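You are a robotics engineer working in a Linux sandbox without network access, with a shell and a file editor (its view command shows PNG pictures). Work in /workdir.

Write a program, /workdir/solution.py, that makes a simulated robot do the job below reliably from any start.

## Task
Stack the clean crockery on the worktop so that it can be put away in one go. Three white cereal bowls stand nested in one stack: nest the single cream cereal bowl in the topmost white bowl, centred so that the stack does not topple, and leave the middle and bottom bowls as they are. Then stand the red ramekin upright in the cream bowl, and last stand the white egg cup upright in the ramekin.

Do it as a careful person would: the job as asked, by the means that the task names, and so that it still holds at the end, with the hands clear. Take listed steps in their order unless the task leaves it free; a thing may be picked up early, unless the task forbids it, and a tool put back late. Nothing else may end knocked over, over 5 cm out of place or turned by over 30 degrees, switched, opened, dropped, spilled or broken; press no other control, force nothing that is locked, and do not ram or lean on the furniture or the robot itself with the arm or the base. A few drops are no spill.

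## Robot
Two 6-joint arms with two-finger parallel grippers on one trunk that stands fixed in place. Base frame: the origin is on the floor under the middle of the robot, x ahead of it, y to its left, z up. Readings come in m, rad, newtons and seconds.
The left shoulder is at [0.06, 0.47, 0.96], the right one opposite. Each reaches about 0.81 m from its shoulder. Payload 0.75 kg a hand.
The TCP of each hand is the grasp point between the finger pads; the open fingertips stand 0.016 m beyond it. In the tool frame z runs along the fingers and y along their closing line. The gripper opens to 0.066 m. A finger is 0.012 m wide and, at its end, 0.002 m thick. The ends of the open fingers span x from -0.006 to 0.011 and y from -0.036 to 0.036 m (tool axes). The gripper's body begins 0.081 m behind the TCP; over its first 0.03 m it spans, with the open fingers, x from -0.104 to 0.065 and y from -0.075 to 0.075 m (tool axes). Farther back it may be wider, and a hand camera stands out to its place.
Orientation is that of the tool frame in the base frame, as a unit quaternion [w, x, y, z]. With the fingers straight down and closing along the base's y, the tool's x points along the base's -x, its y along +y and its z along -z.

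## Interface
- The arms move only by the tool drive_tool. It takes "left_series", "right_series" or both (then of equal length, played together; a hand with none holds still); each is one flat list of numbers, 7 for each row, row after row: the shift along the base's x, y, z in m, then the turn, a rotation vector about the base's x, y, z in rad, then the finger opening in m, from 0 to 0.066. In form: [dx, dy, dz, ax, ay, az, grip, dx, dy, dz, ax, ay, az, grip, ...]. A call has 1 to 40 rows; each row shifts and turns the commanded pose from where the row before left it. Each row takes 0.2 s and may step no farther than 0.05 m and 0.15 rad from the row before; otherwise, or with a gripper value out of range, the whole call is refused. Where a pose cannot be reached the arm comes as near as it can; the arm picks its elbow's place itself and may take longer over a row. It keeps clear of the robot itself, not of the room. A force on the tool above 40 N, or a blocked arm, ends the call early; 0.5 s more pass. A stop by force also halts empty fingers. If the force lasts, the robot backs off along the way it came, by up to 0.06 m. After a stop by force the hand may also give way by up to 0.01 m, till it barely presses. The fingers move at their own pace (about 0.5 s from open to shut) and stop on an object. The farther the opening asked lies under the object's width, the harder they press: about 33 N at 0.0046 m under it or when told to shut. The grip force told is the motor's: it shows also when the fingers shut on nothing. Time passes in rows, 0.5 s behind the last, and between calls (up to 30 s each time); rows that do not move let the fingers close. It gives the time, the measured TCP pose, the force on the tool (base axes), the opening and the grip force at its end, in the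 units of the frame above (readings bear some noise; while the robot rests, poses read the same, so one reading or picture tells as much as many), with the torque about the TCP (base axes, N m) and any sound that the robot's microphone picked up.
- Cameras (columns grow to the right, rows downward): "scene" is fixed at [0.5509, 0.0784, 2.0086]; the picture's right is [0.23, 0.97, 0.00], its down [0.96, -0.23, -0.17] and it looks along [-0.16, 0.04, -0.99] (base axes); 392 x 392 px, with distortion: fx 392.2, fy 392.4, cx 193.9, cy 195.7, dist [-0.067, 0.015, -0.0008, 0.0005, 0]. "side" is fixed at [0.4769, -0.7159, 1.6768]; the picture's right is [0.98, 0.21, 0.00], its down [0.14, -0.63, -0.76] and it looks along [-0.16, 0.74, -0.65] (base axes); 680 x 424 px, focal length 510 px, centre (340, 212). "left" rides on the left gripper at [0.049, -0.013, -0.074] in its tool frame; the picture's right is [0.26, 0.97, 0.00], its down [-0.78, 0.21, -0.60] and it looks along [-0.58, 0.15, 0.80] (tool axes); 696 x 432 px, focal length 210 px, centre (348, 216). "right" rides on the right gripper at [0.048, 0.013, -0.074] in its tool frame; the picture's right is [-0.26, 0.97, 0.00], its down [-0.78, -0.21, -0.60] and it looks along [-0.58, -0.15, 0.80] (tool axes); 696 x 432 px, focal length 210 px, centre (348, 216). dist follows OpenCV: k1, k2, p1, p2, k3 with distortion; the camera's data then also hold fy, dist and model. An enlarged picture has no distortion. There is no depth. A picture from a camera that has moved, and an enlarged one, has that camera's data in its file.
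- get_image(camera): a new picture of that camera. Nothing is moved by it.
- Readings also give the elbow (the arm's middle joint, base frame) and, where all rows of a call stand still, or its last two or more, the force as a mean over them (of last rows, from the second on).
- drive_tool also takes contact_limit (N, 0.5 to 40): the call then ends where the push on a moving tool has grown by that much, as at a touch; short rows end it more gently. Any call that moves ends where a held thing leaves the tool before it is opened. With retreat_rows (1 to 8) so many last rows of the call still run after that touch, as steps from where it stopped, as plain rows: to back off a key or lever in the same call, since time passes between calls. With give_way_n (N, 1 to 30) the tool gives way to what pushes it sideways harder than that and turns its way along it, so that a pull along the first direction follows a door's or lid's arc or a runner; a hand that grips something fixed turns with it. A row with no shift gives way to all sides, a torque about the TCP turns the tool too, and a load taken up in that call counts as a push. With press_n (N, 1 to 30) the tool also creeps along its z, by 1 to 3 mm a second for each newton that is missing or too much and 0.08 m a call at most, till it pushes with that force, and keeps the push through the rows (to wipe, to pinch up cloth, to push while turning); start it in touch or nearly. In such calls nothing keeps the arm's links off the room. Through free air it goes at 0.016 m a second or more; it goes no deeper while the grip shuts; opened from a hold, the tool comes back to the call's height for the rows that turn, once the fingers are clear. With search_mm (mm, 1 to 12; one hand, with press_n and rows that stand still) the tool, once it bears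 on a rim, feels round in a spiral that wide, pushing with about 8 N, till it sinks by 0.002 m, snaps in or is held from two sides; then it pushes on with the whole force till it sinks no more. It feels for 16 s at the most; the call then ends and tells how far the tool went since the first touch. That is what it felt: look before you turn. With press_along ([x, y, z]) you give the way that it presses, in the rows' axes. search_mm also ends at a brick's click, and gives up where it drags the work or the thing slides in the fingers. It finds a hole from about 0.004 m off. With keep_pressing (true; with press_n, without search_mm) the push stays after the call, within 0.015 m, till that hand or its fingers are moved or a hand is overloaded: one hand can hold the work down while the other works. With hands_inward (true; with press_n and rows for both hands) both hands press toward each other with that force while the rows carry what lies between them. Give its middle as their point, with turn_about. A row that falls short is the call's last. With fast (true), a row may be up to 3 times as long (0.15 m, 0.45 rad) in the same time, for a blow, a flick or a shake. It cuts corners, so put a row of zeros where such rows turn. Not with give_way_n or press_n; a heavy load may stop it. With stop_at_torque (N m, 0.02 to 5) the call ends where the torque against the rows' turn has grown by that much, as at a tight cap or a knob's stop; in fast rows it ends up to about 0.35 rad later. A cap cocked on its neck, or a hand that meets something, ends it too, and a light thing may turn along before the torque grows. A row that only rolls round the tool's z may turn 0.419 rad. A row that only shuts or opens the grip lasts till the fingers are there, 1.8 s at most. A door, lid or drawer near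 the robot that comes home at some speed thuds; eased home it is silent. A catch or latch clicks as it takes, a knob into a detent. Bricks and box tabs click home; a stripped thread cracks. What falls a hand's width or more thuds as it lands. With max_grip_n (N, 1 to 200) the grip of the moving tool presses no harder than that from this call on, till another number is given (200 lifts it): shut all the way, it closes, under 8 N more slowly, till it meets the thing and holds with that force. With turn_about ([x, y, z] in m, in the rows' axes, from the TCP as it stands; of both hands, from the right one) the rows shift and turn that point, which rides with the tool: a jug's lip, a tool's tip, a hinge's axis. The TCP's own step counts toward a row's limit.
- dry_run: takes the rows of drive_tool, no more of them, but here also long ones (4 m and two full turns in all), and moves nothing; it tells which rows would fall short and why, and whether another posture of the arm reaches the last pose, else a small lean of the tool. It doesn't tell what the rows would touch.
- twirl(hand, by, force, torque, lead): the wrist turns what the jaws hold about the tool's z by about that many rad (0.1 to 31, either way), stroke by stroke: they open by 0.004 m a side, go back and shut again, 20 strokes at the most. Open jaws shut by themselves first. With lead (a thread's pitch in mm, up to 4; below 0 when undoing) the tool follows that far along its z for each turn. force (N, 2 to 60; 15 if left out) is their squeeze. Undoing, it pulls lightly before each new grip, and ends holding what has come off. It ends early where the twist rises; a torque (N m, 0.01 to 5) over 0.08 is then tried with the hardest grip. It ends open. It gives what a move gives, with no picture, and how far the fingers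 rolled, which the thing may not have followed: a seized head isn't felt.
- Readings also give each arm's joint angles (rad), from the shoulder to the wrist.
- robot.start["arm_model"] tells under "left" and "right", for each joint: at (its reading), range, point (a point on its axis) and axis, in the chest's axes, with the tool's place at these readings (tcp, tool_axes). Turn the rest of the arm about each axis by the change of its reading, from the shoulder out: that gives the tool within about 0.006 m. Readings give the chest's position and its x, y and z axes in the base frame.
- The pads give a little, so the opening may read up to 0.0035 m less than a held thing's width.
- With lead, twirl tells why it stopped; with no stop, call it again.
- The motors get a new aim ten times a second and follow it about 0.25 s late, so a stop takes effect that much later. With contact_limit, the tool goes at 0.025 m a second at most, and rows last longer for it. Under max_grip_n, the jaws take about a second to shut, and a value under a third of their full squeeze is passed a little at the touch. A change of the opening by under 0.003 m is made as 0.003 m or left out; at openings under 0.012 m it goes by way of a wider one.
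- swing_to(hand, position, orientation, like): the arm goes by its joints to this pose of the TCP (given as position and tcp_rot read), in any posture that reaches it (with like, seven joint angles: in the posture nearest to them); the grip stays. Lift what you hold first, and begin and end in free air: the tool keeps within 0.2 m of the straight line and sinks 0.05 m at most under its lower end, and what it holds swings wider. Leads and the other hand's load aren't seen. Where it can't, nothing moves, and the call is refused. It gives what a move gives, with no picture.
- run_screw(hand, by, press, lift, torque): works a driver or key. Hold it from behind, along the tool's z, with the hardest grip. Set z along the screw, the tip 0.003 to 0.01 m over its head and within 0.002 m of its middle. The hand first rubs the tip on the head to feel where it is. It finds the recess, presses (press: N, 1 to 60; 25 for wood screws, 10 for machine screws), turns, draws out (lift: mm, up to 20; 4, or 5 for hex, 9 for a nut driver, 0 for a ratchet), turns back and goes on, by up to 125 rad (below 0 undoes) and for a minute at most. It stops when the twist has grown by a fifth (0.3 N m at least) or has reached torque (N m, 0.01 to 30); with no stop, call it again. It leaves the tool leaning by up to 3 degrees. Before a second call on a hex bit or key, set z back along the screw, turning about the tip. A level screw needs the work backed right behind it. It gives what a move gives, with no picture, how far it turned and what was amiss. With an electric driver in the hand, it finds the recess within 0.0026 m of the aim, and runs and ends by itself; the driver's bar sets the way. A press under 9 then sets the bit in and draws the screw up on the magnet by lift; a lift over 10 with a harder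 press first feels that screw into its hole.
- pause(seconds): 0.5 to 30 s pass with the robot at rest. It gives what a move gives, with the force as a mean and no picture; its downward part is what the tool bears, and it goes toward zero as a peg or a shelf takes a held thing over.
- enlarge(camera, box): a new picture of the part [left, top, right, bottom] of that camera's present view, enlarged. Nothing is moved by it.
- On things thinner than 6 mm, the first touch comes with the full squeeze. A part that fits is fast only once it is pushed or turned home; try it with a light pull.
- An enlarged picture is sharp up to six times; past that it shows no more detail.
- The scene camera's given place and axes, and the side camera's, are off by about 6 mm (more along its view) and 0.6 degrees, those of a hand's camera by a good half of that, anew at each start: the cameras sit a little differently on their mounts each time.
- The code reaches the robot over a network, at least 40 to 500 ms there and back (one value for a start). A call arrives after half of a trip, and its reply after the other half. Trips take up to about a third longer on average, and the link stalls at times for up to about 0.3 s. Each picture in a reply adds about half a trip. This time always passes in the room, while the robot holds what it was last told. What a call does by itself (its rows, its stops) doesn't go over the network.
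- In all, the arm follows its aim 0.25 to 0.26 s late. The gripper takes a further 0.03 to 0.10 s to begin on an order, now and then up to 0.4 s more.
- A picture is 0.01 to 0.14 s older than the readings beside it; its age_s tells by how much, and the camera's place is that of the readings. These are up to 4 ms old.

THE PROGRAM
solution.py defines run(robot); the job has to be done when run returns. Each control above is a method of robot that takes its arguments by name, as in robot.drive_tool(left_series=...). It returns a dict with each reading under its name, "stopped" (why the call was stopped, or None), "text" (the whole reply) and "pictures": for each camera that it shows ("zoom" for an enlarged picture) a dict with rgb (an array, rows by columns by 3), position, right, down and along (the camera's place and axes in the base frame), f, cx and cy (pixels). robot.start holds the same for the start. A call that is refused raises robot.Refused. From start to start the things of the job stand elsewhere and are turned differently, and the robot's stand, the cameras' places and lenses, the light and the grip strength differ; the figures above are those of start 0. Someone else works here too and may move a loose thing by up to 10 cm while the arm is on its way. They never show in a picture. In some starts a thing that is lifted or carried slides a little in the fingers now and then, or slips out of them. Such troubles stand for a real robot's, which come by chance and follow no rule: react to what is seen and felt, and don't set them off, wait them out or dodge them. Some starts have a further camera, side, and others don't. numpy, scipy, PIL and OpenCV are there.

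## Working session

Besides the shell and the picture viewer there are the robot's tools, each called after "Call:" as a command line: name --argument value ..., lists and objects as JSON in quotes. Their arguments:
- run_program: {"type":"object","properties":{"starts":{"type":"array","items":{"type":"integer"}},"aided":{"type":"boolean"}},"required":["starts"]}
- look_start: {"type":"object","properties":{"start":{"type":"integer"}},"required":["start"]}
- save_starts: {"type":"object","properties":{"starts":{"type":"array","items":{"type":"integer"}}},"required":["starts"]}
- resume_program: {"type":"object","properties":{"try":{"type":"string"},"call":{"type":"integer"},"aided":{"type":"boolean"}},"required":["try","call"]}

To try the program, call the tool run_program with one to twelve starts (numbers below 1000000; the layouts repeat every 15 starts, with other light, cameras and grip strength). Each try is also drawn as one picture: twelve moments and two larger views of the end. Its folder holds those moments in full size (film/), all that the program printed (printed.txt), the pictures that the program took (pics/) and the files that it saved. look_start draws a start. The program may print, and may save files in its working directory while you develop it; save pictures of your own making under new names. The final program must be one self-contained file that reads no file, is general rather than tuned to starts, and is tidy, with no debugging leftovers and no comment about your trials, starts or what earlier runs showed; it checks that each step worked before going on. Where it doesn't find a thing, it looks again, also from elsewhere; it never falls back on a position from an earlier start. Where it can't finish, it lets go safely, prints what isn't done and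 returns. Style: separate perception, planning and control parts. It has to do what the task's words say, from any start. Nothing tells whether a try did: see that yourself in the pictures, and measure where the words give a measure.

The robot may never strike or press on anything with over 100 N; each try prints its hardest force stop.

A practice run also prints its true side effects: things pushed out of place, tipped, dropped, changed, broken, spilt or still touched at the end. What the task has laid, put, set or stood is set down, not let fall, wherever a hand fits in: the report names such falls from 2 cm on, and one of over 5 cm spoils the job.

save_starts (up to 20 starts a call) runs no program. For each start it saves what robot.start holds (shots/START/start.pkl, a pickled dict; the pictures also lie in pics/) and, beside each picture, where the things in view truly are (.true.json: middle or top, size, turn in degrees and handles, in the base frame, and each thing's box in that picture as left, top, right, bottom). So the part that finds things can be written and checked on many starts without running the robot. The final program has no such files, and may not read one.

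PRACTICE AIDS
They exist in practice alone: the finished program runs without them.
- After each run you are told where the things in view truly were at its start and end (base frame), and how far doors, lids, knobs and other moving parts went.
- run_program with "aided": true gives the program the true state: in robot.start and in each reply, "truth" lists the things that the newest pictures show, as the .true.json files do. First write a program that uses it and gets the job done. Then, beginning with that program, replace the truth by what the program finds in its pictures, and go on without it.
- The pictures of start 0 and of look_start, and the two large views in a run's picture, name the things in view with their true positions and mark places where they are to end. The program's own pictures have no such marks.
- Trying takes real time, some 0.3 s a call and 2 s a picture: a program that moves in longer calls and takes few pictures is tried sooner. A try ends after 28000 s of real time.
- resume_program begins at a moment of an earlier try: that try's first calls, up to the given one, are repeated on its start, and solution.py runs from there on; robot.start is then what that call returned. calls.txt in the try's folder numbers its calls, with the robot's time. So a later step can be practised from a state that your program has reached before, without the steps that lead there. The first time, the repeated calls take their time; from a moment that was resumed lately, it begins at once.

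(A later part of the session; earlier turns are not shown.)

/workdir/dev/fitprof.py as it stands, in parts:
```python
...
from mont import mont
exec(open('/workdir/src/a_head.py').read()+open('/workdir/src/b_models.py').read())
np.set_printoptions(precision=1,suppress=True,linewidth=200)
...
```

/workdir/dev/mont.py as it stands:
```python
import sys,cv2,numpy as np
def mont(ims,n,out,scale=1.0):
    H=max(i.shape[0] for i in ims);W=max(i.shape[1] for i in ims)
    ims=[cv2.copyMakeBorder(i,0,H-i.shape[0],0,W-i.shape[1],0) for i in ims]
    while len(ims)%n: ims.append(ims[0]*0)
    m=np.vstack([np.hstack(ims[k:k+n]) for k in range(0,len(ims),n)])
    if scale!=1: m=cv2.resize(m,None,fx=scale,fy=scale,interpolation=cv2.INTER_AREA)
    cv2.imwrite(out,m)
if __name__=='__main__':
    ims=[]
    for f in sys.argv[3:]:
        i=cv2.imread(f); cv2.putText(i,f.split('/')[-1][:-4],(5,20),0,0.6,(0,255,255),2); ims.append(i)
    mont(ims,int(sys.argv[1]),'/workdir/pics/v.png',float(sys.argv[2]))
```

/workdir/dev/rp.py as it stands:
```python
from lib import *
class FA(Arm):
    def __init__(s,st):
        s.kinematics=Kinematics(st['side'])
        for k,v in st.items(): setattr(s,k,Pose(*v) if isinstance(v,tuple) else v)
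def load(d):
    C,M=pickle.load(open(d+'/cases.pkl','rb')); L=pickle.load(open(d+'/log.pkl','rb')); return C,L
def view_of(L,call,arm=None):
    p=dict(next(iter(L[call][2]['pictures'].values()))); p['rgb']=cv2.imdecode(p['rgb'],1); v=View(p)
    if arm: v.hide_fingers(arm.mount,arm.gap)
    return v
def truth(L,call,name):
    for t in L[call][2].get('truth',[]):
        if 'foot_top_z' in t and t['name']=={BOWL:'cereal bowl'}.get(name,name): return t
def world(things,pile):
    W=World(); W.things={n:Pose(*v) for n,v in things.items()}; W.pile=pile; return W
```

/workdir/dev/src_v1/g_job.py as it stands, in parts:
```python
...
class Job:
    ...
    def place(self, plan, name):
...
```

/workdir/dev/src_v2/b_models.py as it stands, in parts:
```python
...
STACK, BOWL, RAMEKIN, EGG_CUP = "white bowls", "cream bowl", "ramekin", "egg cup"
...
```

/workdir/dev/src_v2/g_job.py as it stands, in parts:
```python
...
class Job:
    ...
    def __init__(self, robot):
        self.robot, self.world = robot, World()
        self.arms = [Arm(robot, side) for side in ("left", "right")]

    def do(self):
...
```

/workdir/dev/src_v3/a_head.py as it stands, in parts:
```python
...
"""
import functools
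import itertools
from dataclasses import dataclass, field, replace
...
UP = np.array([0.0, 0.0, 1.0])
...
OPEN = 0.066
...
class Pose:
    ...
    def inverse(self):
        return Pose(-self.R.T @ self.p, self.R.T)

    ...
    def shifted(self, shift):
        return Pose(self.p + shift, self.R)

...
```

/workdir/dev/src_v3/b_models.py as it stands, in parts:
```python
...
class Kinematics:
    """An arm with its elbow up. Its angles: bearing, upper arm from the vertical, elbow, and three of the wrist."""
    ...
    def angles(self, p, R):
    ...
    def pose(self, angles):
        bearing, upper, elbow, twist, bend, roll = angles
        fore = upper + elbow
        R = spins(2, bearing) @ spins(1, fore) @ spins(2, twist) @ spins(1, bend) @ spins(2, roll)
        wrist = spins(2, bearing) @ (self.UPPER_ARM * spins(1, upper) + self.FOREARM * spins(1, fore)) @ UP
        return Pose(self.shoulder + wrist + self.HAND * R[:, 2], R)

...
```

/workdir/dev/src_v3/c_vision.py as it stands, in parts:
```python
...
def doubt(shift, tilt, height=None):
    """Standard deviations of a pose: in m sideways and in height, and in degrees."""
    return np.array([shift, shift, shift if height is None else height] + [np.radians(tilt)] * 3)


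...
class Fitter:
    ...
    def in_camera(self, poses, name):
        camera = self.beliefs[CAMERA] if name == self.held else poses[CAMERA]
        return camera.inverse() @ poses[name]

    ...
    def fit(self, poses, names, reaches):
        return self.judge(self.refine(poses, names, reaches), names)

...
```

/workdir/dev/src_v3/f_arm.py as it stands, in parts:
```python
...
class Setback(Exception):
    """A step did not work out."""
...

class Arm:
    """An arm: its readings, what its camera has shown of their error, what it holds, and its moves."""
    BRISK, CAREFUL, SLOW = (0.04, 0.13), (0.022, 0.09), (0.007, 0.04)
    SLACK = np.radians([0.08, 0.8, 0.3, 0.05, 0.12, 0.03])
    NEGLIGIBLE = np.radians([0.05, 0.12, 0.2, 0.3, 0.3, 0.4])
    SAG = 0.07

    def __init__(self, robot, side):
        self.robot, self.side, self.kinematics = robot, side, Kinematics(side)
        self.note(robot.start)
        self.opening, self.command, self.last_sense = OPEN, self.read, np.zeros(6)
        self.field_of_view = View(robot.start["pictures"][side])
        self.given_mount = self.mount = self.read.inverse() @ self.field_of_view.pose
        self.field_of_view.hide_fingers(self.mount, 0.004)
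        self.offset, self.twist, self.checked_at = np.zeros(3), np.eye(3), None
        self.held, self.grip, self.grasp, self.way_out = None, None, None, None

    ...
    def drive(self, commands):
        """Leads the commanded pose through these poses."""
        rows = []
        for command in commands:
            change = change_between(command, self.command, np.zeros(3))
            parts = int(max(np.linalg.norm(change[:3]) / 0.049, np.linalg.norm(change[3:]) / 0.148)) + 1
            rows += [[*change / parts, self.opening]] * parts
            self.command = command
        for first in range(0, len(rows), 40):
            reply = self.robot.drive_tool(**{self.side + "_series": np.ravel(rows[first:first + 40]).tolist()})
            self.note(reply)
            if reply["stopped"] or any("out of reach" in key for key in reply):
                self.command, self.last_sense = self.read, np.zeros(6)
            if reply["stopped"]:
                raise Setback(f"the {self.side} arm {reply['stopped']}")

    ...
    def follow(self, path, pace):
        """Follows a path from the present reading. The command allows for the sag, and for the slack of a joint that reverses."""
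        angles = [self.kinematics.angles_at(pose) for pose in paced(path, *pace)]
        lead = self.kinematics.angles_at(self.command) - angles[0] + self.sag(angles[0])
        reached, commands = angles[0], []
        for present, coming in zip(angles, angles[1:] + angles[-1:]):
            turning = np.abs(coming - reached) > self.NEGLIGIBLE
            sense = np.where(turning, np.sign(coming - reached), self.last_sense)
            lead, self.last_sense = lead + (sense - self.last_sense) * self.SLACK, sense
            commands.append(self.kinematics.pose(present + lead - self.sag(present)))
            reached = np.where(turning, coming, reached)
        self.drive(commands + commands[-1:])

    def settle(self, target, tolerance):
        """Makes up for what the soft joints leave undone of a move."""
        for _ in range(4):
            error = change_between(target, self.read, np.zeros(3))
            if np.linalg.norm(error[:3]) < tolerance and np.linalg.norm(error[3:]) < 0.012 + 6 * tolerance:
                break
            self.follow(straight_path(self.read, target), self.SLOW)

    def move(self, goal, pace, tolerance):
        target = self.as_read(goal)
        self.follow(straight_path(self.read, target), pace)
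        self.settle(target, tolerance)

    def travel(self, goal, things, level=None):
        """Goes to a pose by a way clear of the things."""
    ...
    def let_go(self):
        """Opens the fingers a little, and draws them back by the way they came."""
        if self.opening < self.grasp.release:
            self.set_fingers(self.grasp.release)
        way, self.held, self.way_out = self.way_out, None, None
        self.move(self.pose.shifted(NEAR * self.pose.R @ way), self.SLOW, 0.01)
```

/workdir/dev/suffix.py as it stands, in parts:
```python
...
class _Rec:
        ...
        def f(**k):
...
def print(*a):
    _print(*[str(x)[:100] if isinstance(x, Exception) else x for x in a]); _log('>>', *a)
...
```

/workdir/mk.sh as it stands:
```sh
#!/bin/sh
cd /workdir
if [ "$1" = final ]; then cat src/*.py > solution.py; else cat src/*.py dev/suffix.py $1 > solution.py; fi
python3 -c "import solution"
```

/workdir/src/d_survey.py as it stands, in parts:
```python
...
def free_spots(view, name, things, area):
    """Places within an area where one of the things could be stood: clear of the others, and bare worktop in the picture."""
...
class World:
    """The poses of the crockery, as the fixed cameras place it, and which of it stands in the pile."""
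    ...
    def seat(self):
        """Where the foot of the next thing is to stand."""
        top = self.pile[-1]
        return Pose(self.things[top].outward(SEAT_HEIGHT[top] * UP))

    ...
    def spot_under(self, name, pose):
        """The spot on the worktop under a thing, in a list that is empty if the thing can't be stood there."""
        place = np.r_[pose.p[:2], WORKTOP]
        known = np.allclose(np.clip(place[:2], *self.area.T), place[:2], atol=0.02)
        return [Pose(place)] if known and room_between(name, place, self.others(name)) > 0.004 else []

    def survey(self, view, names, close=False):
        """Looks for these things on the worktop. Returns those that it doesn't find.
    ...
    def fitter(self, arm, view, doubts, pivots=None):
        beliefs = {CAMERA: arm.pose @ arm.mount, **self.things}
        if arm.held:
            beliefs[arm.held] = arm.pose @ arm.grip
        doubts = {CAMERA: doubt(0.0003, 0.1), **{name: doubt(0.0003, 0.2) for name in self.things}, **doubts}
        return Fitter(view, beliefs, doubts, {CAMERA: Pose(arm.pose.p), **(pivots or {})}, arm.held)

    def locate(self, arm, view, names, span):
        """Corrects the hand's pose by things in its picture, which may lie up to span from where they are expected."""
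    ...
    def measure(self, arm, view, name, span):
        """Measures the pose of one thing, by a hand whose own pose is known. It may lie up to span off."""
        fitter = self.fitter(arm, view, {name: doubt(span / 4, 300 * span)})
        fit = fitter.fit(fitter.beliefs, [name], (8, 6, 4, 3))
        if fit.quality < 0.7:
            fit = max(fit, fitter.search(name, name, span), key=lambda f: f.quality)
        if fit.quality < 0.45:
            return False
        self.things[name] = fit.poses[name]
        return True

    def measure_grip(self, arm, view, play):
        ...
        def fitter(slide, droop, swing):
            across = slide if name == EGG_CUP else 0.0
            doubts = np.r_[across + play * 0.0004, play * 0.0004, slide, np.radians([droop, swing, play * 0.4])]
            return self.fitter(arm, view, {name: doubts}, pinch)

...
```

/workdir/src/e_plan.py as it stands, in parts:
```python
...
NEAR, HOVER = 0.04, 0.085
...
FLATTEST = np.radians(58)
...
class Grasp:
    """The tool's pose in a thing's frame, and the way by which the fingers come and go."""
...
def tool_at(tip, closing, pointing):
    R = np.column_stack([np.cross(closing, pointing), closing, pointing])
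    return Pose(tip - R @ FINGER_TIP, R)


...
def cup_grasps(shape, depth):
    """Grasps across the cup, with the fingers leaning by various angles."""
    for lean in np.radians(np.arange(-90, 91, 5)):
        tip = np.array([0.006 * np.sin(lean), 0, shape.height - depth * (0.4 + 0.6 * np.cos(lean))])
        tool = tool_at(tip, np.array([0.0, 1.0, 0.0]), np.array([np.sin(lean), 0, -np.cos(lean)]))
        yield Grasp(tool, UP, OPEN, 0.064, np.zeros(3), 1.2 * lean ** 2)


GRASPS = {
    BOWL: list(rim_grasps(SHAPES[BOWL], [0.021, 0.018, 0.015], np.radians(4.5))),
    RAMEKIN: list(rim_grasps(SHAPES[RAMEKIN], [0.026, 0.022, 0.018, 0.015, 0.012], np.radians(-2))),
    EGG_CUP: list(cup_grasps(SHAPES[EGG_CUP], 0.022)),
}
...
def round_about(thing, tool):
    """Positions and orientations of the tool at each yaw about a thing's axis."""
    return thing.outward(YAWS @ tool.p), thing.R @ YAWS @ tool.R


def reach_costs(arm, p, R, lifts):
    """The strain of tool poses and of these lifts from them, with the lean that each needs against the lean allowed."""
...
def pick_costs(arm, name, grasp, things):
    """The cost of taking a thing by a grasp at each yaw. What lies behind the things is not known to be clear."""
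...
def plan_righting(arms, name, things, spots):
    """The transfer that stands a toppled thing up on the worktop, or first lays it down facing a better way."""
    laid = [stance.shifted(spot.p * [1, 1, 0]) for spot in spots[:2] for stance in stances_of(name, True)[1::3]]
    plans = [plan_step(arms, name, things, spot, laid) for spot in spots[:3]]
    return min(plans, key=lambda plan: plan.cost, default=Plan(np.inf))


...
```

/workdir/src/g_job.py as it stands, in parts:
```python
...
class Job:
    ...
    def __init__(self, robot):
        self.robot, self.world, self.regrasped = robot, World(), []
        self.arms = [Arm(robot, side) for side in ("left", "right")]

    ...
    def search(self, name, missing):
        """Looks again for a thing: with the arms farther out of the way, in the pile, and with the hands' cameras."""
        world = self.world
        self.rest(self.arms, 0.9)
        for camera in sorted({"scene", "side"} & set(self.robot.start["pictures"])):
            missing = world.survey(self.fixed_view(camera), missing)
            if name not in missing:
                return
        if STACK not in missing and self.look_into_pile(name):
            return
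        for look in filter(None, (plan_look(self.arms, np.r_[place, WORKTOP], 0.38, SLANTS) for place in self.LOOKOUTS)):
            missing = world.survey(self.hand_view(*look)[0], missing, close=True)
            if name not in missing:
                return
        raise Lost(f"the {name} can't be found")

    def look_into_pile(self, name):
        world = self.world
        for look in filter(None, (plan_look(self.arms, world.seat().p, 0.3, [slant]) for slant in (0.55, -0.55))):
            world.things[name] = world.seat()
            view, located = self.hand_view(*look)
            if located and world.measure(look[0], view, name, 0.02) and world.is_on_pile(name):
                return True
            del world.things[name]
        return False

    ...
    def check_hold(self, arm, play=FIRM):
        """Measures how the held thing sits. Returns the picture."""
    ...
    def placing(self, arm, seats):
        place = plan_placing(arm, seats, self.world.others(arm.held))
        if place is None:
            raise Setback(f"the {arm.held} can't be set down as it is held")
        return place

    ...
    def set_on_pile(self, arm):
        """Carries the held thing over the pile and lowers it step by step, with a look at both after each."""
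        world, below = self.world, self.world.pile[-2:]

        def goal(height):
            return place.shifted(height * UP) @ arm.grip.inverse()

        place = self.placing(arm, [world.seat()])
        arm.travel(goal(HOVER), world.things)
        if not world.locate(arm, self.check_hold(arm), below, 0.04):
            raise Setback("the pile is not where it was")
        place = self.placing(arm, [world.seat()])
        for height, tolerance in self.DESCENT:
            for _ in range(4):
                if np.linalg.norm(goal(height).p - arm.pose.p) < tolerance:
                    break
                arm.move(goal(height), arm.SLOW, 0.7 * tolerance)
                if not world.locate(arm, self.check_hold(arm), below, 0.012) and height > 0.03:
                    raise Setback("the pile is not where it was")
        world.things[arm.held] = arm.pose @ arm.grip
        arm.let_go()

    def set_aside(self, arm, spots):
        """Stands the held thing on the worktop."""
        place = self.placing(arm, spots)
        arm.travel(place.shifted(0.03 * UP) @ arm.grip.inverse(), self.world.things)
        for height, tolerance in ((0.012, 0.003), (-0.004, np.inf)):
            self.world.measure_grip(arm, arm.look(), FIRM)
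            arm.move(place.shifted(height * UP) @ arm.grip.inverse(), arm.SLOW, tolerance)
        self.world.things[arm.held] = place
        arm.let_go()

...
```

View /workdir/runs/011_start10/film.png

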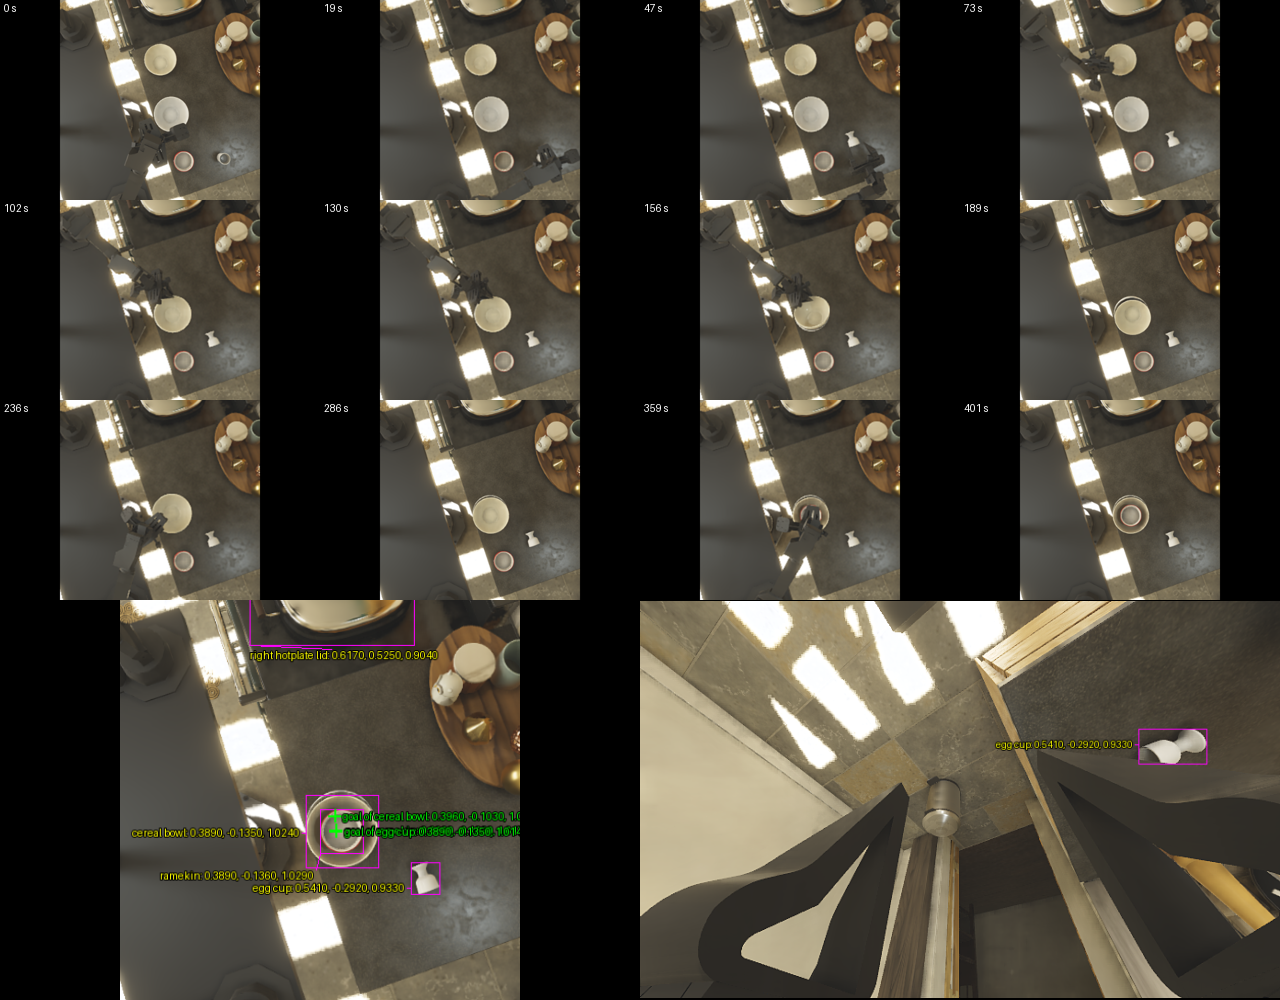

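```bash
cd /workdir/dev; cat > t18.py <<'E'
from lib import *
np.set_printoptions(precision=0)
for d in sorted(glob.glob('/workdir/runs/00[789]_start*')+glob.glob('/workdir/runs/01*_start*')):
    C,M=pickle.load(open(d+'/cases.pkl','rb'))
    for i in range(1,len(M)):
        if M[i][1] is None and M[i-1][1] is not None:
            K=Kinematics(M[i-1][0]); j=i-1
            zs=lambda m:(K.pose(m[4]).p[2],K.pose(m[7]).p[2]-K.pose(m[4]).p[2])
            z0=zs(M[i-1])[0]; seq=[]
            while M[j][1] is not None and zs(M[j])[0]-z0<0.035 and j>0: seq.append(zs(M[j])); j-=1
            seq=np.array(seq[::-1])
            if z0<1.0 or len(seq)<2: continue
            drop=K.pose(M[i][2]).p[2]-z0
            lead=(seq[:,1]-seq[0,1])*1e3
            if lead.min()<-7 or drop<-0.003: print(d[-11:],M[i-1][1][:5],' '.join(f'{(z-z0)*1e3:.0f}:{l:+.0f}' for z,l in zip(seq[:,0],lead)),'| drop %.0f'%(drop*1e3))
            else: print('.',end='')
E
python3 t18.py; echo; cd ..; grep -h "measure .* egg c" runs/00[789]*/dev.txt runs/011*/dev.txt | awk '{print $6}' | sort | tr '\n' ' '; echo; grep -h "measure .* ramek" runs/00[789]*/dev.txt runs/01*/dev.txt | awk '{print $5}' | sort | tr '\n' ' '; echo;  grep -h "measure .* cream" runs/00[789]*/dev.txt runs/01*/dev.txt | awk '{print $5}' | sort | tr '\n' ' '
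python3 dev/mont.py 2 1 runs/011_start10/f017_meas.jpg runs/011_start10/f021_loc.jpg runs/011_start4/f047_meas.jpg runs/011_start12/f057_meas.jpg
```

```text
../007_start0 egg c 21:+0 13:-22 5:-20 6:-19 0:-19 | drop -1
/007_start1 cream 22:+0 18:-10 6:-10 0:-10 | drop 0
..007_start11 cream 20:+0 11:-22 5:-22 0:-22 | drop -0
.007_start11 egg c 24:+0 31:-21 25:-27 10:-27 10:-11 -0:-9 -0:-7 0:-6 | drop -1
.007_start13 ramek 21:+0 22:-9 10:-15 7:-3 0:-3 | drop 0
007_start13 egg c 21:+0 9:-15 6:-15 0:-14 | drop -0
/007_start3 cream 22:+0 8:-1 13:-17 12:-20 7:-24 0:-8 | drop 1
./007_start3 egg c 25:+0 23:-17 10:-19 10:-18 7:-17 -2:-3 0:+1 | drop 1
....008_start17 ramek 22:+0 8:-1 4:-17 0:-17 | drop -1
008_start17 egg c 22:+0 8:-14 6:-9 6:-8 0:-12 | drop 0
008_start19 cream 20:+0 11:-19 10:-21 10:-24 5:-22 5:-4 0:-4 | drop 4
.008_start19 egg c 22:+0 9:-16 8:-17 0:-17 | drop -1
...008_start21 egg c 24:+0 13:-4 9:-5 0:-16 | drop -0
..008_start23 egg c 20:+0 27:-20 20:-25 4:-23 3:-4 2:-1 5:+4 1:-3 1:-5 0:-24 | drop 0
..008_start24 egg c 22:+0 8:-0 0:-11 | drop -0
008_start25 cream 22:+0 11:-2 11:-22 11:-25 11:-27 9:-28 0:-27 | drop 0
008_start25 ramek 18:+0 7:-1 1:-16 0:-17 | drop -1
008_start25 egg c 24:+0 23:+0 10:-0 4:-16 4:-18 0:-16 | drop -2
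.008_start27 ramek 10:+0 17:+2 19:+3 10:-16 13:-19 10:-26 6:-25 1:-11 0:-11 | drop -0
.008_start29 cream 20:+0 12:-5 7:-23 2:-26 5:-26 4:-31 3:-33 0:-38 | drop -1
..008_start30 egg c 23:+0 10:-19 9:-19 4:-23 0:-6 | drop -1
008_start31 cream 22:+0 20:-11 8:-12 5:-11 0:-12 | drop -1
008_start31 ramek 20:+0 23:-10 21:-10 6:-1 7:-2 0:-2 | drop 0
008_start31 egg c 23:+0 9:-14 5:-12 6:+2 5:-3 0:-15 | drop -0
.008_start34 ramek 21:+0 8:-15 8:-13 8:-15 0:-19 | drop -1
008_start34 egg c 19:+0 8:-2 6:-16 0:-17 | drop -1
009_start20 cream 12:+0 14:+4 19:+2 7:-0 6:-17 0:-20 0:-23 0:-26 -0:-28 0:-31 | drop -3
009_start20 ramek 20:+0 13:+6 17:+12 20:+7 8:+5 2:+7 6:+10 0:-11 | drop -1
009_start20 egg c 24:+0 21:-15 8:+0 0:-0 | drop 1
009_start26 cream 18:+0 22:+5 10:-2 9:-4 5:-7 0:-24 | drop 0
.009_start26 egg c 21:+0 10:-4 4:-2 11:-3 8:-9 6:-8 0:-10 | drop -0
..009_start28 egg c 22:+0 9:-14 5:-12 8:-10 0:-1 | drop -0
009_start29 cream 18:+0 13:-10 13:-4 2:-10 -0:-9 6:-5 0:-10 | drop -1
009_start29 ramek 22:+0 9:-14 8:-15 0:-16 | drop -1
../009_start6 ramek 18:+0 7:-2 5:-13 0:-14 | drop -1
.....010_start10 cream 11:+0 17:+4 24:-0 20:-18 7:-0 6:-0 3:-4 0:-23 | drop -0
010_start10 ramek 23:+0 11:-17 7:-17 0:-6 | drop -0
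010_start12 cream 21:+0 10:-17 9:-20 9:-22 5:-21 0:-21 | drop -0
./010_start4 cream 21:+0 12:-19 10:-21 11:-21 9:-23 8:-28 0:-27 | drop -1
/010_start4 cream 21:+0 11:-16 5:-11 8:-11 6:-2 0:-2 | drop 4
/010_start4 ramek 18:+0 23:-12 23:-15 23:-18 19:-19 1:-1 5:+4 0:-2 | drop 2
011_start10 cream 20:+0 17:-17 7:-21 6:-24 5:-26 3:-32 1:-37 1:-42 0:-47 0:-51 1:-50 1:-54 1:-63 1:-67 0:-71 1:-70 1:-74 0:-81 0:-85 0:-88 | drop -28
.011_start10 ramek 25:+0 20:-11 7:-12 0:-13 | drop -1
../011_start4 cream 20:+0 25:-15 26:-19 26:-23 19:-24 22:-20 6:-7 0:-7 | drop 1
/011_start4 ramek 20:+0 8:-1 7:-10 0:-1 | drop 0

0.55/22 0.56/22 0.57/22 0.60/22 0.62/22 0.63/22 0.66/25 0.72/75 0.79/83 0.80/40 0.80/56 0.82/30 0.82/35 0.82/66 0.82/86 0.82/88 0.83/30 0.84/27 0.84/30 0.84/32 0.84/32 0.84/34 0.84/57 0.85/28 0.85/29 0.85/59 0.85/84 0.85/85 0.86/32 0.86/32 0.86/74 0.87/28 0.87/30 0.87/32 0.87/32 0.87/35 0.87/70 0.87/82 0.87/84 0.87/93 0.88/114 0.88/29 0.88/34 0.88/41 0.88/46 0.88/86 0.89/32 0.89/33 0.89/36 0.89/42 0.89/44 0.89/47 0.89/48 0.89/56 0.89/64 0.89/65 0.89/82 0.90/32 0.90/36 0.90/36 0.90/44 0.90/46 0.90/74 0.90/74 0.91/19 0.91/26 0.91/46 0.91/80 0.91/84 0.92/21 0.92/33 0.92/43 0.92/49 0.92/83 0.93/20 0.93/21 0.93/30 0.93/34 0.93/35 0.93/44 0.94/104 0.94/106 0.94/20 0.94/28 0.94/34 0.94/34 0.94/44 0.94/44 0.94/45 0.94/47 0.94/64 0.94/80 0.95/123 0.95/126 0.95/158 0.95/20 0.95/25 0.95/27 0.95/30 0.95/31 0.95/44 0.95/45 0.95/47 0.95/80 0.95/83 0.96/19 0.96/19 0.96/44 0.96/45 0.96/48 0.96/55 0.96/69 0.96/79 0.96/90 0.96/92 0.96/93 0.96/96 0.96/99 0.97/105 0.97/114 0.97/132 0.97/27 0.97/42 0.97/44 0.97/44 0.97/45 0.97/46 0.97/55 0.97/60 0.97/76 0.97/81 0.97/87 0.98/131 0.98/150 0.98/151 0.98/161 0.98/19 0.98/21 0.98/48 0.98/77 0.98/78 0.98/78 0.98/79 0.99/132 0.99/134 0.99/144 0.99/144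 0.99/145 0.99/145 0.99/146 0.99/147 0.99/18 0.99/78 0.99/80 0.99/80 1.00/13 1.00/132 1.00/132 1.00/14 1.00/18 1.00/18 1.00/20 1.00/20 1.00/20 1.00/20 1.00/21 1.00/21 1.00/23 1.00/84 1.00/86 1.00/87 
0.00/143 0.00/148 0.00/148 0.00/152 0.00/153 0.00/154 0.00/157 0.00/157 0.00/158 0.00/160 0.00/165 0.63/186 0.64/220 0.67/130 0.67/229 0.68/254 0.69/238 0.70/116 0.70/226 0.70/261 0.71/208 0.72/188 0.72/212 0.74/155 0.74/187 0.74/238 0.74/262 0.75/242 0.76/175 0.76/181 0.76/181 0.76/191 0.76/202 0.76/217 0.77/181 0.77/218 0.78/184 0.78/217 0.78/258 0.78/260 0.79/163 0.79/187 0.79/213 0.79/227 0.79/238 0.80/132 0.80/186 0.80/195 0.80/214 0.80/222 0.81/165 0.81/170 0.81/210 0.81/214 0.81/224 0.81/258 0.82/149 0.82/187 0.82/202 0.82/214 0.82/220 0.82/226 0.82/238 0.82/260 0.83/172 0.83/182 0.83/182 0.83/195 0.83/207 0.83/207 0.83/212 0.83/215 0.83/226 0.83/227 0.83/229 0.83/230 0.83/239 0.83/256 0.83/258 0.84/174 0.84/208 0.84/216 0.84/217 0.84/217 0.84/222 0.84/223 0.84/225 0.84/225 0.84/227 0.84/238 0.85/195 0.85/196 0.85/197 0.85/199 0.85/207 0.85/208 0.85/212 0.85/222 0.85/222 0.85/226 0.85/230 0.85/232 0.85/234 0.85/236 0.85/238 0.85/256 0.85/263 0.86/160 0.86/164 0.86/166 0.86/168 0.86/178 0.86/187 0.86/204 0.86/204 0.86/208 0.86/219 0.86/222 0.86/225 0.86/227 0.86/231 0.86/232 0.86/234 0.86/238 0.86/250 0.86/259 0.87/163 0.87/182 0.87/182 0.87/219 0.87/224 0.87/238 0.87/242 0.87/251 0.87/266 0.88/169 0.88/210 0.88/220 0.88/222 0.88/230 0.88/238 0.88/240 0.88/240 0.88/240 0.88/242 0.89/174 0.89/180 0.89/184 0.89/202 0.89/216 0.89/218 0.89/218 0.89/222 0.89/222 0.89/222 0.89/226 0.89/228 0.89/230 0.89/232 0.89/234 0.89/234 0.89/235 0.89/236 0.89/238 0.89/240 0.89/240 0.90/162 0.90/166 0.90/166 0.90/169 0.90/169 0.90/220 0.90/226 0.90/231 0.90/232 0.90/234 0.90/236 0.90/237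 0.90/237 0.91/158 0.91/236 0.92/164 0.92/165 0.92/220 0.93/197 0.94/166 0.94/203 0.94/222 0.95/194 0.98/173 
0.28/97 0.70/85 0.71/103 0.74/103 0.75/95 0.79/80 0.80/111 0.81/73 0.81/99 0.82/104 0.82/108 0.82/98 0.82/99 0.84/80 0.84/84 0.84/89 0.85/100 0.85/67 0.85/84 0.85/90 0.87/101 0.87/72 0.87/73 0.87/81 0.87/82 0.87/82 0.87/83 0.87/86 0.87/88 0.87/93 0.88/134 0.88/84 0.88/98 0.89/106 0.89/112 0.89/82 0.89/83 0.89/85 0.89/91 0.89/94 0.89/96 0.89/97 0.89/97 0.90/103 0.90/106 0.90/108 0.90/119 0.90/64 0.90/64 0.90/89 0.90/89 0.91/100 0.91/102 0.91/106 0.91/106 0.91/108 0.91/123 0.91/123 0.91/61 0.91/66 0.91/75 0.91/81 0.91/86 0.91/95 0.92/100 0.92/108 0.92/110 0.92/114 0.92/115 0.92/116 0.92/118 0.92/78 0.92/87 0.92/91 0.92/96 0.92/96 0.92/96 0.92/99 0.93/100 0.93/100 0.93/104 0.93/105 0.93/106 0.93/121 0.93/124 0.93/142 0.93/81 0.93/82 0.93/89 0.93/90 0.93/90 0.93/98 0.94/109 0.94/112 0.94/113 0.94/113 0.94/77 0.94/84 0.94/86 0.94/86 0.94/92 0.94/94 0.94/98 0.95/109 0.95/112 0.95/124 0.95/51 0.95/62 0.95/64 0.95/76 0.95/79 0.95/81 0.95/82 0.95/83 0.95/94 0.95/98 0.96/103 0.96/106 0.96/106 0.96/109 0.96/116 0.96/151 0.96/72 0.96/76 0.96/76 0.96/80 0.96/82 0.96/82 0.96/90 0.96/93 0.97/101 0.97/101 0.97/101 0.97/102 0.97/102 0.97/102 0.97/102 0.97/111 0.97/112 0.97/128 0.97/62 0.97/74 0.97/76 0.97/79 0.97/79 0.97/80 0.97/83 0.97/96 0.97/98 0.98/100 0.98/101 0.98/106 0.98/107 0.98/112 0.98/112 0.98/114 0.98/121 0.98/125 0.98/126 0.98/130 0.98/132 0.98/80 0.98/82 0.98/84 0.98/88 0.98/97 0.99/102 0.99/120 0.99/122 0.99/122 0.99/130 0.99/134 0.99/66 0.99/70 0.99/72 0.99/74 0.99/76 0.99/76 0.99/79 0.99/79 0.99/80 0.99/80 0.99/80 0.99/80 0.99/80 0.99/81 0.99/81 0.99/83 0.99/87 0.99/98 1.00/100 1.00/103 1.00/104 1.00/108 1.00/54 1.00/92 1.00/93 1.00/95 1.00/97 
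```

View /workdir/pics/v.png

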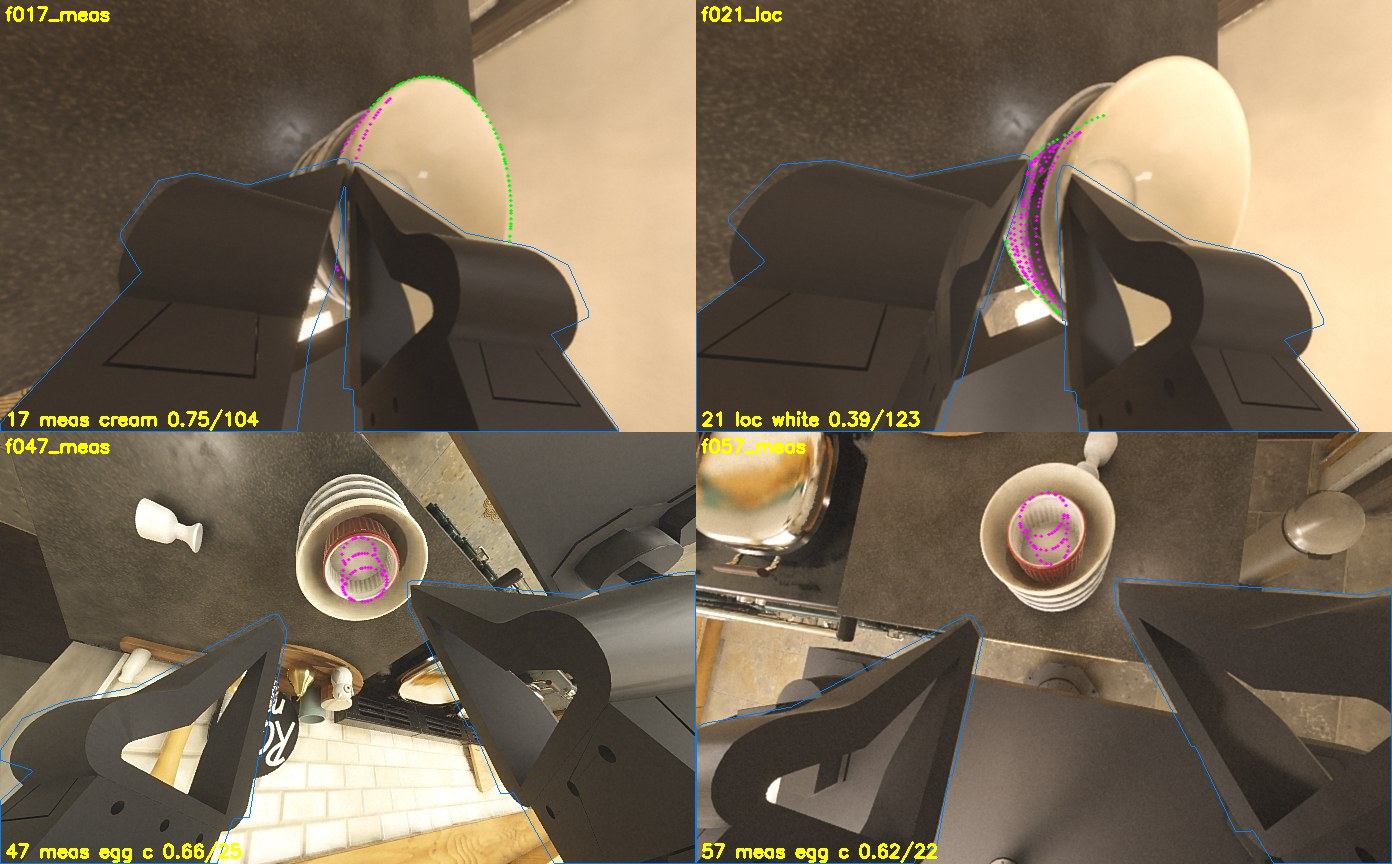

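```bash
cd /workdir/dev; cat > t19.py <<'E'
from lib import *
np.set_printoptions(precision=0)
out=[]
for d in sorted(glob.glob('/workdir/runs/00[6789]_start*')+glob.glob('/workdir/runs/01*_start*')):
    try: C,M=pickle.load(open(d+'/cases.pkl','rb'))
    except Exception: continue
    U={'left':np.zeros(3),'right':np.zeros(3)}; peak=None
    for i,m in enumerate(M):
        want,miss=m[8],m[9]; stuck=np.linalg.norm(want+miss)<0.005
        U[m[0]]=(U[m[0]]-miss)*stuck; n=np.linalg.norm(U[m[0]])*1e3
        if n>0 and (peak is None or n>peak[0]): peak=(n,d[-11:],i,m[1],U[m[0]]*1e3,Kinematics(m[0]).pose(m[4]).p[2]*1e3)
        if n==0 and peak: out.append(peak); peak=None
out.sort(key=lambda x:-x[0]); print(len(out),np.percentile([o[0] for o in out],[50,90,99]))
for o in out[:16]: print('%.0f'%o[0],*o[1:5],'%.0f'%o[5])
E
python3 t19.py; cd ..; grep -H "measure .* egg c 0\.[78][0-2]" runs/0*/dev.txt | cut -c1-150 | head -8
```

```text
310 [ 2.  5. 11.]
68 011_start10 43 cream bowl [ -3.   0. -68.] 1053
13 008_start29 21 cream bowl [ -1.   2. -13.] 1053
13 011_start12 55 None [ 0.  1. 13.] 1034
11 009_start20 20 cream bowl [ -1.  -1. -11.] 1056
11 /007_start0 35 ramekin [ -1.   3. -10.] 1044
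10 008_start27 28 ramekin [  2.   2. -10.] 1054
10 /009_start6 101 None [ 3. -0. -9.] 1024
9 /009_start6 23 cream bowl [-0. -1.  9.] 994
9 /010_start4 27 cream bowl [ 0. -0. -9.] 1062
9 008_start25 15 cream bowl [-0. -2. -8.] 1060
9 /011_start4 25 cream bowl [-0. -1. -9.] 1072
8 /006_start2 97 egg cup [ 6. -5.  1.] 1067
8 /010_start4 68 ramekin [-0. -0. -8.] 1061
8 /009_start9 15 cream bowl [-2. -0.  7.] 1005
7 008_start24 35 None [-1. -1.  7.] 1007
7 /009_start6 4 None [-2. -1.  7.] 1051
runs/007_start13/dev.txt:P34 measure True egg c 0.82/88 fits 1 centre [ 382.8 -161.5 1126.6] tilt 0.6 slid [-0.   0.1  0.1] [ 0.3 -0.1 -0.1] depth 20.
runs/007_start3/dev.txt:P50 measure True egg c 0.72/75 fits 4 centre [ 552.3 -138.7 1096.8] tilt 0.8 slid [ 4.6 -0.6 -1.4] [0.2 0.7 0.2] depth 30.5 TR
runs/007_start3/dev.txt:P51 measure True egg c 0.82/66 fits 4 centre [ 548.8 -142.6 1094.6] tilt 0.6 slid [ 0.1  0.1 -1.7] [ 0.2 -0.2  0.2] depth 31.8
runs/008_start23/dev.txt:P35 measure True egg c 0.82/35 fits 1 centre [ 353.    83.4 1084.1] tilt 0.2 slid [ 0.1 -0.1 -0. ] [0.  0.1 0. ] depth 19.4 T
runs/008_start30/dev.txt:P34 measure True egg c 0.80/56 fits 1 centre [ 383.6   24.  1116.5] tilt 0.8 slid [-0.  -0.1  0.2] [-0.2 -0.1 -0.2] depth 17.
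runs/008_start30/dev.txt:P36 measure True egg c 0.80/40 fits 1 centre [ 384.    25.9 1088. ] tilt 0.5 slid [ 0.   0.  -0.1] [-0.1 -0.1 -0.1] depth 17.
runs/008_start30/dev.txt:P37 measure True egg c 0.82/30 fits 1 centre [ 384.6   23.4 1060.1] tilt 0.3 slid [-0.1 -0.   0.1] [0.1 0.3 0.1] depth 17.3 T
runs/008_start34/dev.txt:P35 measure True egg c 0.82/86 fits 1 centre [ 354.3  -63.6 1057.8] tilt 0.2 slid [ 0.1 -0.1 -0.3] [ 0.  0. -0.] depth 20.3 T
```

```bash
cd /workdir/dev; cat > t20.py <<'E'
from rp import *
res={True:[],False:[]}
for d in sorted(glob.glob('/workdir/runs/00[89]_start*')+glob.glob('/workdir/runs/01*_start*')):
    C,L=load(d)
    for kind,n,call,st,things,pile,a in C:
        if kind!='measure' or a[0] not in (RAMEKIN,EGG_CUP) or st.get('held'): continue
        arm=FA(st); W=world(things,list(pile)); v=view_of(L,call,arm)
        if a[0]==RAMEKIN:
            if not W.measure(arm,v,RAMEKIN,a[1]): continue
            W.pile.append(RAMEKIN); W.things[EGG_CUP]=W.seat(); real=False
        else:
            t=truth(L,call,EGG_CUP); real=bool(t and t['centre'][2]>1.0)
        span=a[1]; name=EGG_CUP
        F=W.fitter(arm,v,{name:doubt(span/4,300*span)}); fit=F.fit(F.beliefs,[name],(8,6,4,3))
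        if fit.quality<0.7: fit=max(fit,F.search(name,name,span),key=lambda f:f.quality)
        dist=np.linalg.norm(F.in_camera(fit.poses,name).p)
        res[real].append((round(fit.support[name],2),round(fit.seen[name]),round(dist*100)))
for k in res: r=sorted(res[k]); print(k,len(r),r[:10] if k else r[-16:])
E
python3 t20.py
```

```text
True 32 [(0.86, 32, 21), (0.88, 32, 21), (0.88, 34, 21), (0.88, 42, 17), (0.89, 36, 20), (0.91, 46, 16), (0.92, 33, 21), (0.92, 34, 21), (0.92, 43, 17), (0.93, 30, 18)]
False 52 [(0.5, 40, 15), (0.5, 56, 15), (0.51, 32, 21), (0.51, 39, 15), (0.52, 36, 19), (0.52, 46, 15), (0.53, 44, 15), (0.55, 22, 30), (0.56, 22, 30), (0.57, 22, 30), (0.57, 39, 16), (0.58, 21, 30), (0.6, 22, 30), (0.62, 22, 30), (0.63, 22, 29), (0.66, 25, 29)]
```

```bash
cd /workdir; grep -h -B3 "no longer before" runs/011_start4/dev.txt runs/011_start12/dev.txt | grep -E "locate" | cut -c1-170; grep -E "survey missing \[\]" runs/011_start12/dev.txt | tail -3 | cut -c1-150
python3 - <<'E'
def sub(f, a, b):
    s = open(f).read(); assert s.count(a) == 1, (f, a, s.count(a)); open(f, 'w').write(s.replace(a, b))
f='src/f_arm.py'
sub(f, '''class Arm:
''', '''class Blocked(Setback):
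    """The hand is held up."""


class Arm:
''')
sub(f, '''    SAG = 0.07
''', '''    SAG = 0.07
    STUCK = 0.016
''')
sub(f, '''        self.opening, self.command, self.last_sense = OPEN, self.read, np.zeros(6)
''', '''        self.opening, self.command, self.last_sense, self.undone = OPEN, self.read, np.zeros(6), np.zeros(3)
''')
sub(f, '''                self.command, self.last_sense = self.read, np.zeros(6)
''', '''                self.command, self.last_sense, self.undone = self.read, np.zeros(6), np.zeros(3)
''')
sub(f, '''        self.drive(commands + commands[-1:])

''', '''        self.drive(commands + commands[-1:])
        stayed = np.linalg.norm(self.read.p - path[0].p) < 0.005
        self.undone = self.undone + path[-1].p - self.read.p if stayed else np.zeros(3)
        if np.linalg.norm(self.undone) > self.STUCK:
            self.ease_off()
            raise Blocked(f"the {self.side} hand is held up")

    def ease_off(self):
        """Takes back what has been commanded since the hand last moved, so that it presses on nothing."""
        undone, self.undone = self.undone, np.zeros(3)
        if undone.any():
            self.drive([self.command.shifted(-undone)])

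''')
sub(f, '''        if self.opening < self.grasp.release:
''', '''        self.ease_off()
        if self.opening < self.grasp.release:
''')
f='src/g_job.py'
sub(f, '''        self.robot, self.world, self.regrasped = robot, World(), []
''', '''        self.robot, self.world = robot, World()
        self.regrasped, self.brought = [], set()
''')
sub(f, 'if STACK not in missing and self.look_into_pile(name):', 'if name in self.brought and self.look_into_pile(name):')
sub(f, 'world.seat().p, 0.3, [slant])', 'world.seat().p, 0.26, [slant])')
sub(f, '''        place = self.placing(arm, [world.seat()])
        arm.travel(goal(HOVER), world.things)
''', '''        place = self.placing(arm, [world.seat()])
        self.brought.add(arm.held)
        arm.travel(goal(HOVER), world.things)
''')
sub(f, '''        for height, tolerance in self.DESCENT:
            for _ in range(4):
                if np.linalg.norm(goal(height).p - arm.pose.p) < tolerance:
                    break
                arm.move(goal(height), arm.SLOW, 0.7 * tolerance)
                if not world.locate(arm, self.check_hold(arm), below, 0.012) and height > 0.03:
                    raise Setback("the pile is not where it was")
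        world.things[arm.held] = arm.pose @ arm.grip
''', '''        with contextlib.suppress(Blocked):
            for height, tolerance in self.DESCENT:
                for _ in range(4):
                    if np.linalg.norm(goal(height).p - arm.pose.p) < tolerance:
                        break
                    arm.move(goal(height), arm.SLOW, 0.7 * tolerance)
                    if not world.locate(arm, self.check_hold(arm), below, 0.012) and height > 0.03:
                        raise Setback("the pile is not where it was")
        if np.linalg.norm(goal(0.0).p - arm.pose.p) > 0.012:
            raise Setback(f"the {arm.held} doesn't go down into the pile")
        world.things[arm.held] = arm.pose @ arm.grip
''')
sub(f, '''            arm.move(place.shifted(height * UP) @ arm.grip.inverse(), arm.SLOW, tolerance)
''', '''            with contextlib.suppress(Blocked):
                arm.move(place.shifted(height * UP) @ arm.grip.inverse(), arm.SLOW, tolerance)
''')
sub('src/a_head.py', 'import functools\n', 'import contextlib\nimport functools\n')
sub('src/d_survey.py', '''        """Measures the pose of one thing, by a hand whose own pose is known. It may lie up to span off."""''', '''        """Measures the pose of one thing in the pile, by a hand whose own pose is known. It may lie up to span off.
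        The flutes of an empty ramekin pass for a good part of an egg cup, so that has to match closely."""''')
sub('src/d_survey.py', '''        if fit.quality < 0.45:
            return False
        self.things[name] = fit.poses[name]
        return True
''', '''        if fit.quality < 0.45 or (name == EGG_CUP and fit.support[name] < 0.75):
            return False
        self.things[name] = fit.poses[name]
        return True
''')
E
./mk.sh; cat > dev/t21.py <<'E'
from rp import *
np.set_printoptions(precision=2)
r=pickle.load(open('/workdir/shots/12/start.pkl','rb'))
class R: start=r
arms=[Arm(R,'left'),Arm(R,'right')]
C,L=load('/workdir/runs/011_start12'); S=[c for c in C if c[0]=='survey']; n=EGG_CUP
for k,(kind,i,call,st,things,pile,a) in enumerate(S):
    if not a[1]: continue
    v=view_of(L,call); v.pose=Pose(st[0],st[1]); v.hidden=st[2]; W=world(things,pile)
    if W.survey(v,a[0],True): continue
    W.places_seen+=[np.array(x) for x in ([.379,-.016],[.399,.23],[.312,-.233],[.536,-.183])]
    p=W.things[n]; ov=view_of(L,[c for c in S[:k] if not c[6][1]][-3][2]); spots=free_spots(ov,n,W.things,W.area)+W.spot_under(n,p)
    print(i,p.p,p.axis,[s.p[:2] for s in spots[:3]],plan_righting(arms,n,W.things,spots).cost)
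    for arm in arms:
        print(arm.side,[(round(np.degrees(np.arctan2(-g.tool.R[:,0]@UP,-g.tool.R[:,2]@UP))),round(pick_costs(arm,n,g,W.things).min(),1),round(reach_costs(arm,*round_about(p,g.tool),[]).min(),1)) for g in GRASPS[n][::3]])
E
cd dev; python3 t21.py
```

```text
P25 locate False ramek 0.08/218 fits 5 offset [ 7.2 -7.3 -2. ] change [0. 0. 0.] twist [ 1.9  2.3 -0. ] TRUE [ 359. -385.  933.] tilt 0
P24 locate False ramek 0.05/254 fits 5 offset [-13.    3.1  -1. ] change [0. 0. 0.] twist [-0.4 -0.5  0.1] TRUE [ 393. -197.  933.] tilt 0
P40 survey missing [] {'egg c': [590.0, -51.0, 0]} ['TRUE [593. -47. 933.] tilt 86']
P46 survey missing [] {'egg c': [585.0, -44.0, 86]} ['TRUE [593. -47. 933.] tilt 86']
P53 survey missing [] {'egg c': [581.0, -48.0, 86]} ['TRUE [593. -47. 933.] tilt 86']
46 [ 0.56 -0.03  0.93] [ 0.91 -0.42  0.06] [array([ 0.54, -0.04]), array([ 0.48, -0.14]), array([ 0.34, -0.17])] inf
left [(-90, np.float64(inf), np.float64(inf)), (-75, np.float64(inf), np.float64(inf)), (-60, np.float64(inf), np.float64(inf)), (-45, np.float64(inf), np.float64(inf)), (-30, np.float64(inf), np.float64(inf)), (-15, np.float64(inf), np.float64(inf)), (0, np.float64(inf), np.float64(inf)), (15, np.float64(inf), np.float64(inf)), (30, np.float64(inf), np.float64(inf)), (45, np.float64(inf), np.float64(inf)), (60, np.float64(inf), np.float64(inf)), (75, np.float64(inf), np.float64(inf)), (90, np.float64(inf), np.float64(inf))]
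right [(-90, np.float64(inf), np.float64(0.5)), (-75, np.float64(inf), np.float64(2.4)), (-60, np.float64(inf), np.float64(inf)), (-45, np.float64(inf), np.float64(inf)), (-30, np.float64(inf), np.float64(inf)), (-15, np.float64(inf), np.float64(inf)), (0, np.float64(inf), np.float64(inf)), (15, np.float64(inf), np.float64(inf)), (30, np.float64(inf), np.float64(inf)), (45, np.float64(inf), np.float64(inf)), (60, np.float64(inf), np.float64(inf)), (75, np.float64(inf), np.float64(3.4)), (90, np.float64(inf), np.float64(0.4))]
53 [ 0.55 -0.04  0.93] [ 0.95 -0.3   0.06] [array([ 0.54, -0.04]), array([ 0.48, -0.14]), array([ 0.34, -0.17])] inf
left [(-90, np.float64(inf), np.float64(inf)), (-75, np.float64(inf), np.float64(inf)), (-60, np.float64(inf), np.float64(inf)), (-45, np.float64(inf), np.float64(inf)), (-30, np.float64(inf), np.float64(inf)), (-15, np.float64(inf), np.float64(inf)), (0, np.float64(inf), np.float64(inf)), (15, np.float64(inf), np.float64(inf)), (30, np.float64(inf), np.float64(inf)), (45, np.float64(inf), np.float64(inf)), (60, np.float64(inf), np.float64(inf)), (75, np.float64(inf), np.float64(inf)), (90, np.float64(inf), np.float64(inf))]
right [(-90, np.float64(inf), np.float64(1.1)), (-75, np.float64(inf), np.float64(inf)), (-60, np.float64(inf), np.float64(inf)), (-45, np.float64(inf), np.float64(inf)), (-30, np.float64(inf), np.float64(inf)), (-15, np.float64(inf), np.float64(inf)), (0, np.float64(inf), np.float64(inf)), (15, np.float64(inf), np.float64(inf)), (30, np.float64(inf), np.float64(inf)), (45, np.float64(inf), np.float64(inf)), (60, np.float64(inf), np.float64(inf)), (75, np.float64(inf), np.float64(inf)), (90, np.float64(inf), np.float64(0.8))]
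```

```bash
cd /workdir; python3 - <<'E'
def sub(f, a, b):
    s = open(f).read(); assert s.count(a) == 1, (f, a, s.count(a)); open(f, 'w').write(s.replace(a, b))
sub('src/e_plan.py', '''    """Grasps across the cup, with the fingers leaning by various angles."""
    for lean in np.radians(np.arange(-90, 91, 5)):
        tip = np.array([0.006 * np.sin(lean), 0, shape.height - depth * (0.4 + 0.6 * np.cos(lean))])
        tool = tool_at(tip, np.array([0.0, 1.0, 0.0]), np.array([np.sin(lean), 0, -np.cos(lean)]))
        yield Grasp(tool, UP, OPEN, 0.064, np.zeros(3), 1.2 * lean ** 2)
''', '''    """Grasps across the cup, with the fingers leaning by various angles. The flattest are for a cup that lies."""
    for lean in np.radians(np.arange(-90, 91, 5)):
        pointing = np.array([np.sin(lean), 0, -np.cos(lean)])
        tip = np.array([0.006 * np.sin(lean), 0, shape.height - depth * max(0.4 + 0.6 * np.cos(lean), 0.74)])
        way = UP if abs(lean) < FLATTEST else -pointing
        yield Grasp(tool_at(tip, np.array([0.0, 1.0, 0.0]), pointing), way, OPEN, 0.064, np.zeros(3), 1.2 * lean ** 2)
''')
E
sed -i '/for arm in arms:/,$d' dev/t21.py; cd dev; python3 t21.py; cd ..; ./mk.sh dev/hook1.py
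```

```text
46 [ 0.56 -0.03  0.93] [ 0.91 -0.42  0.06] [array([ 0.54, -0.04]), array([ 0.48, -0.14]), array([ 0.34, -0.17])] inf
53 [ 0.55 -0.04  0.93] [ 0.95 -0.3   0.06] [array([ 0.54, -0.04]), array([ 0.48, -0.14]), array([ 0.34, -0.17])] inf
```

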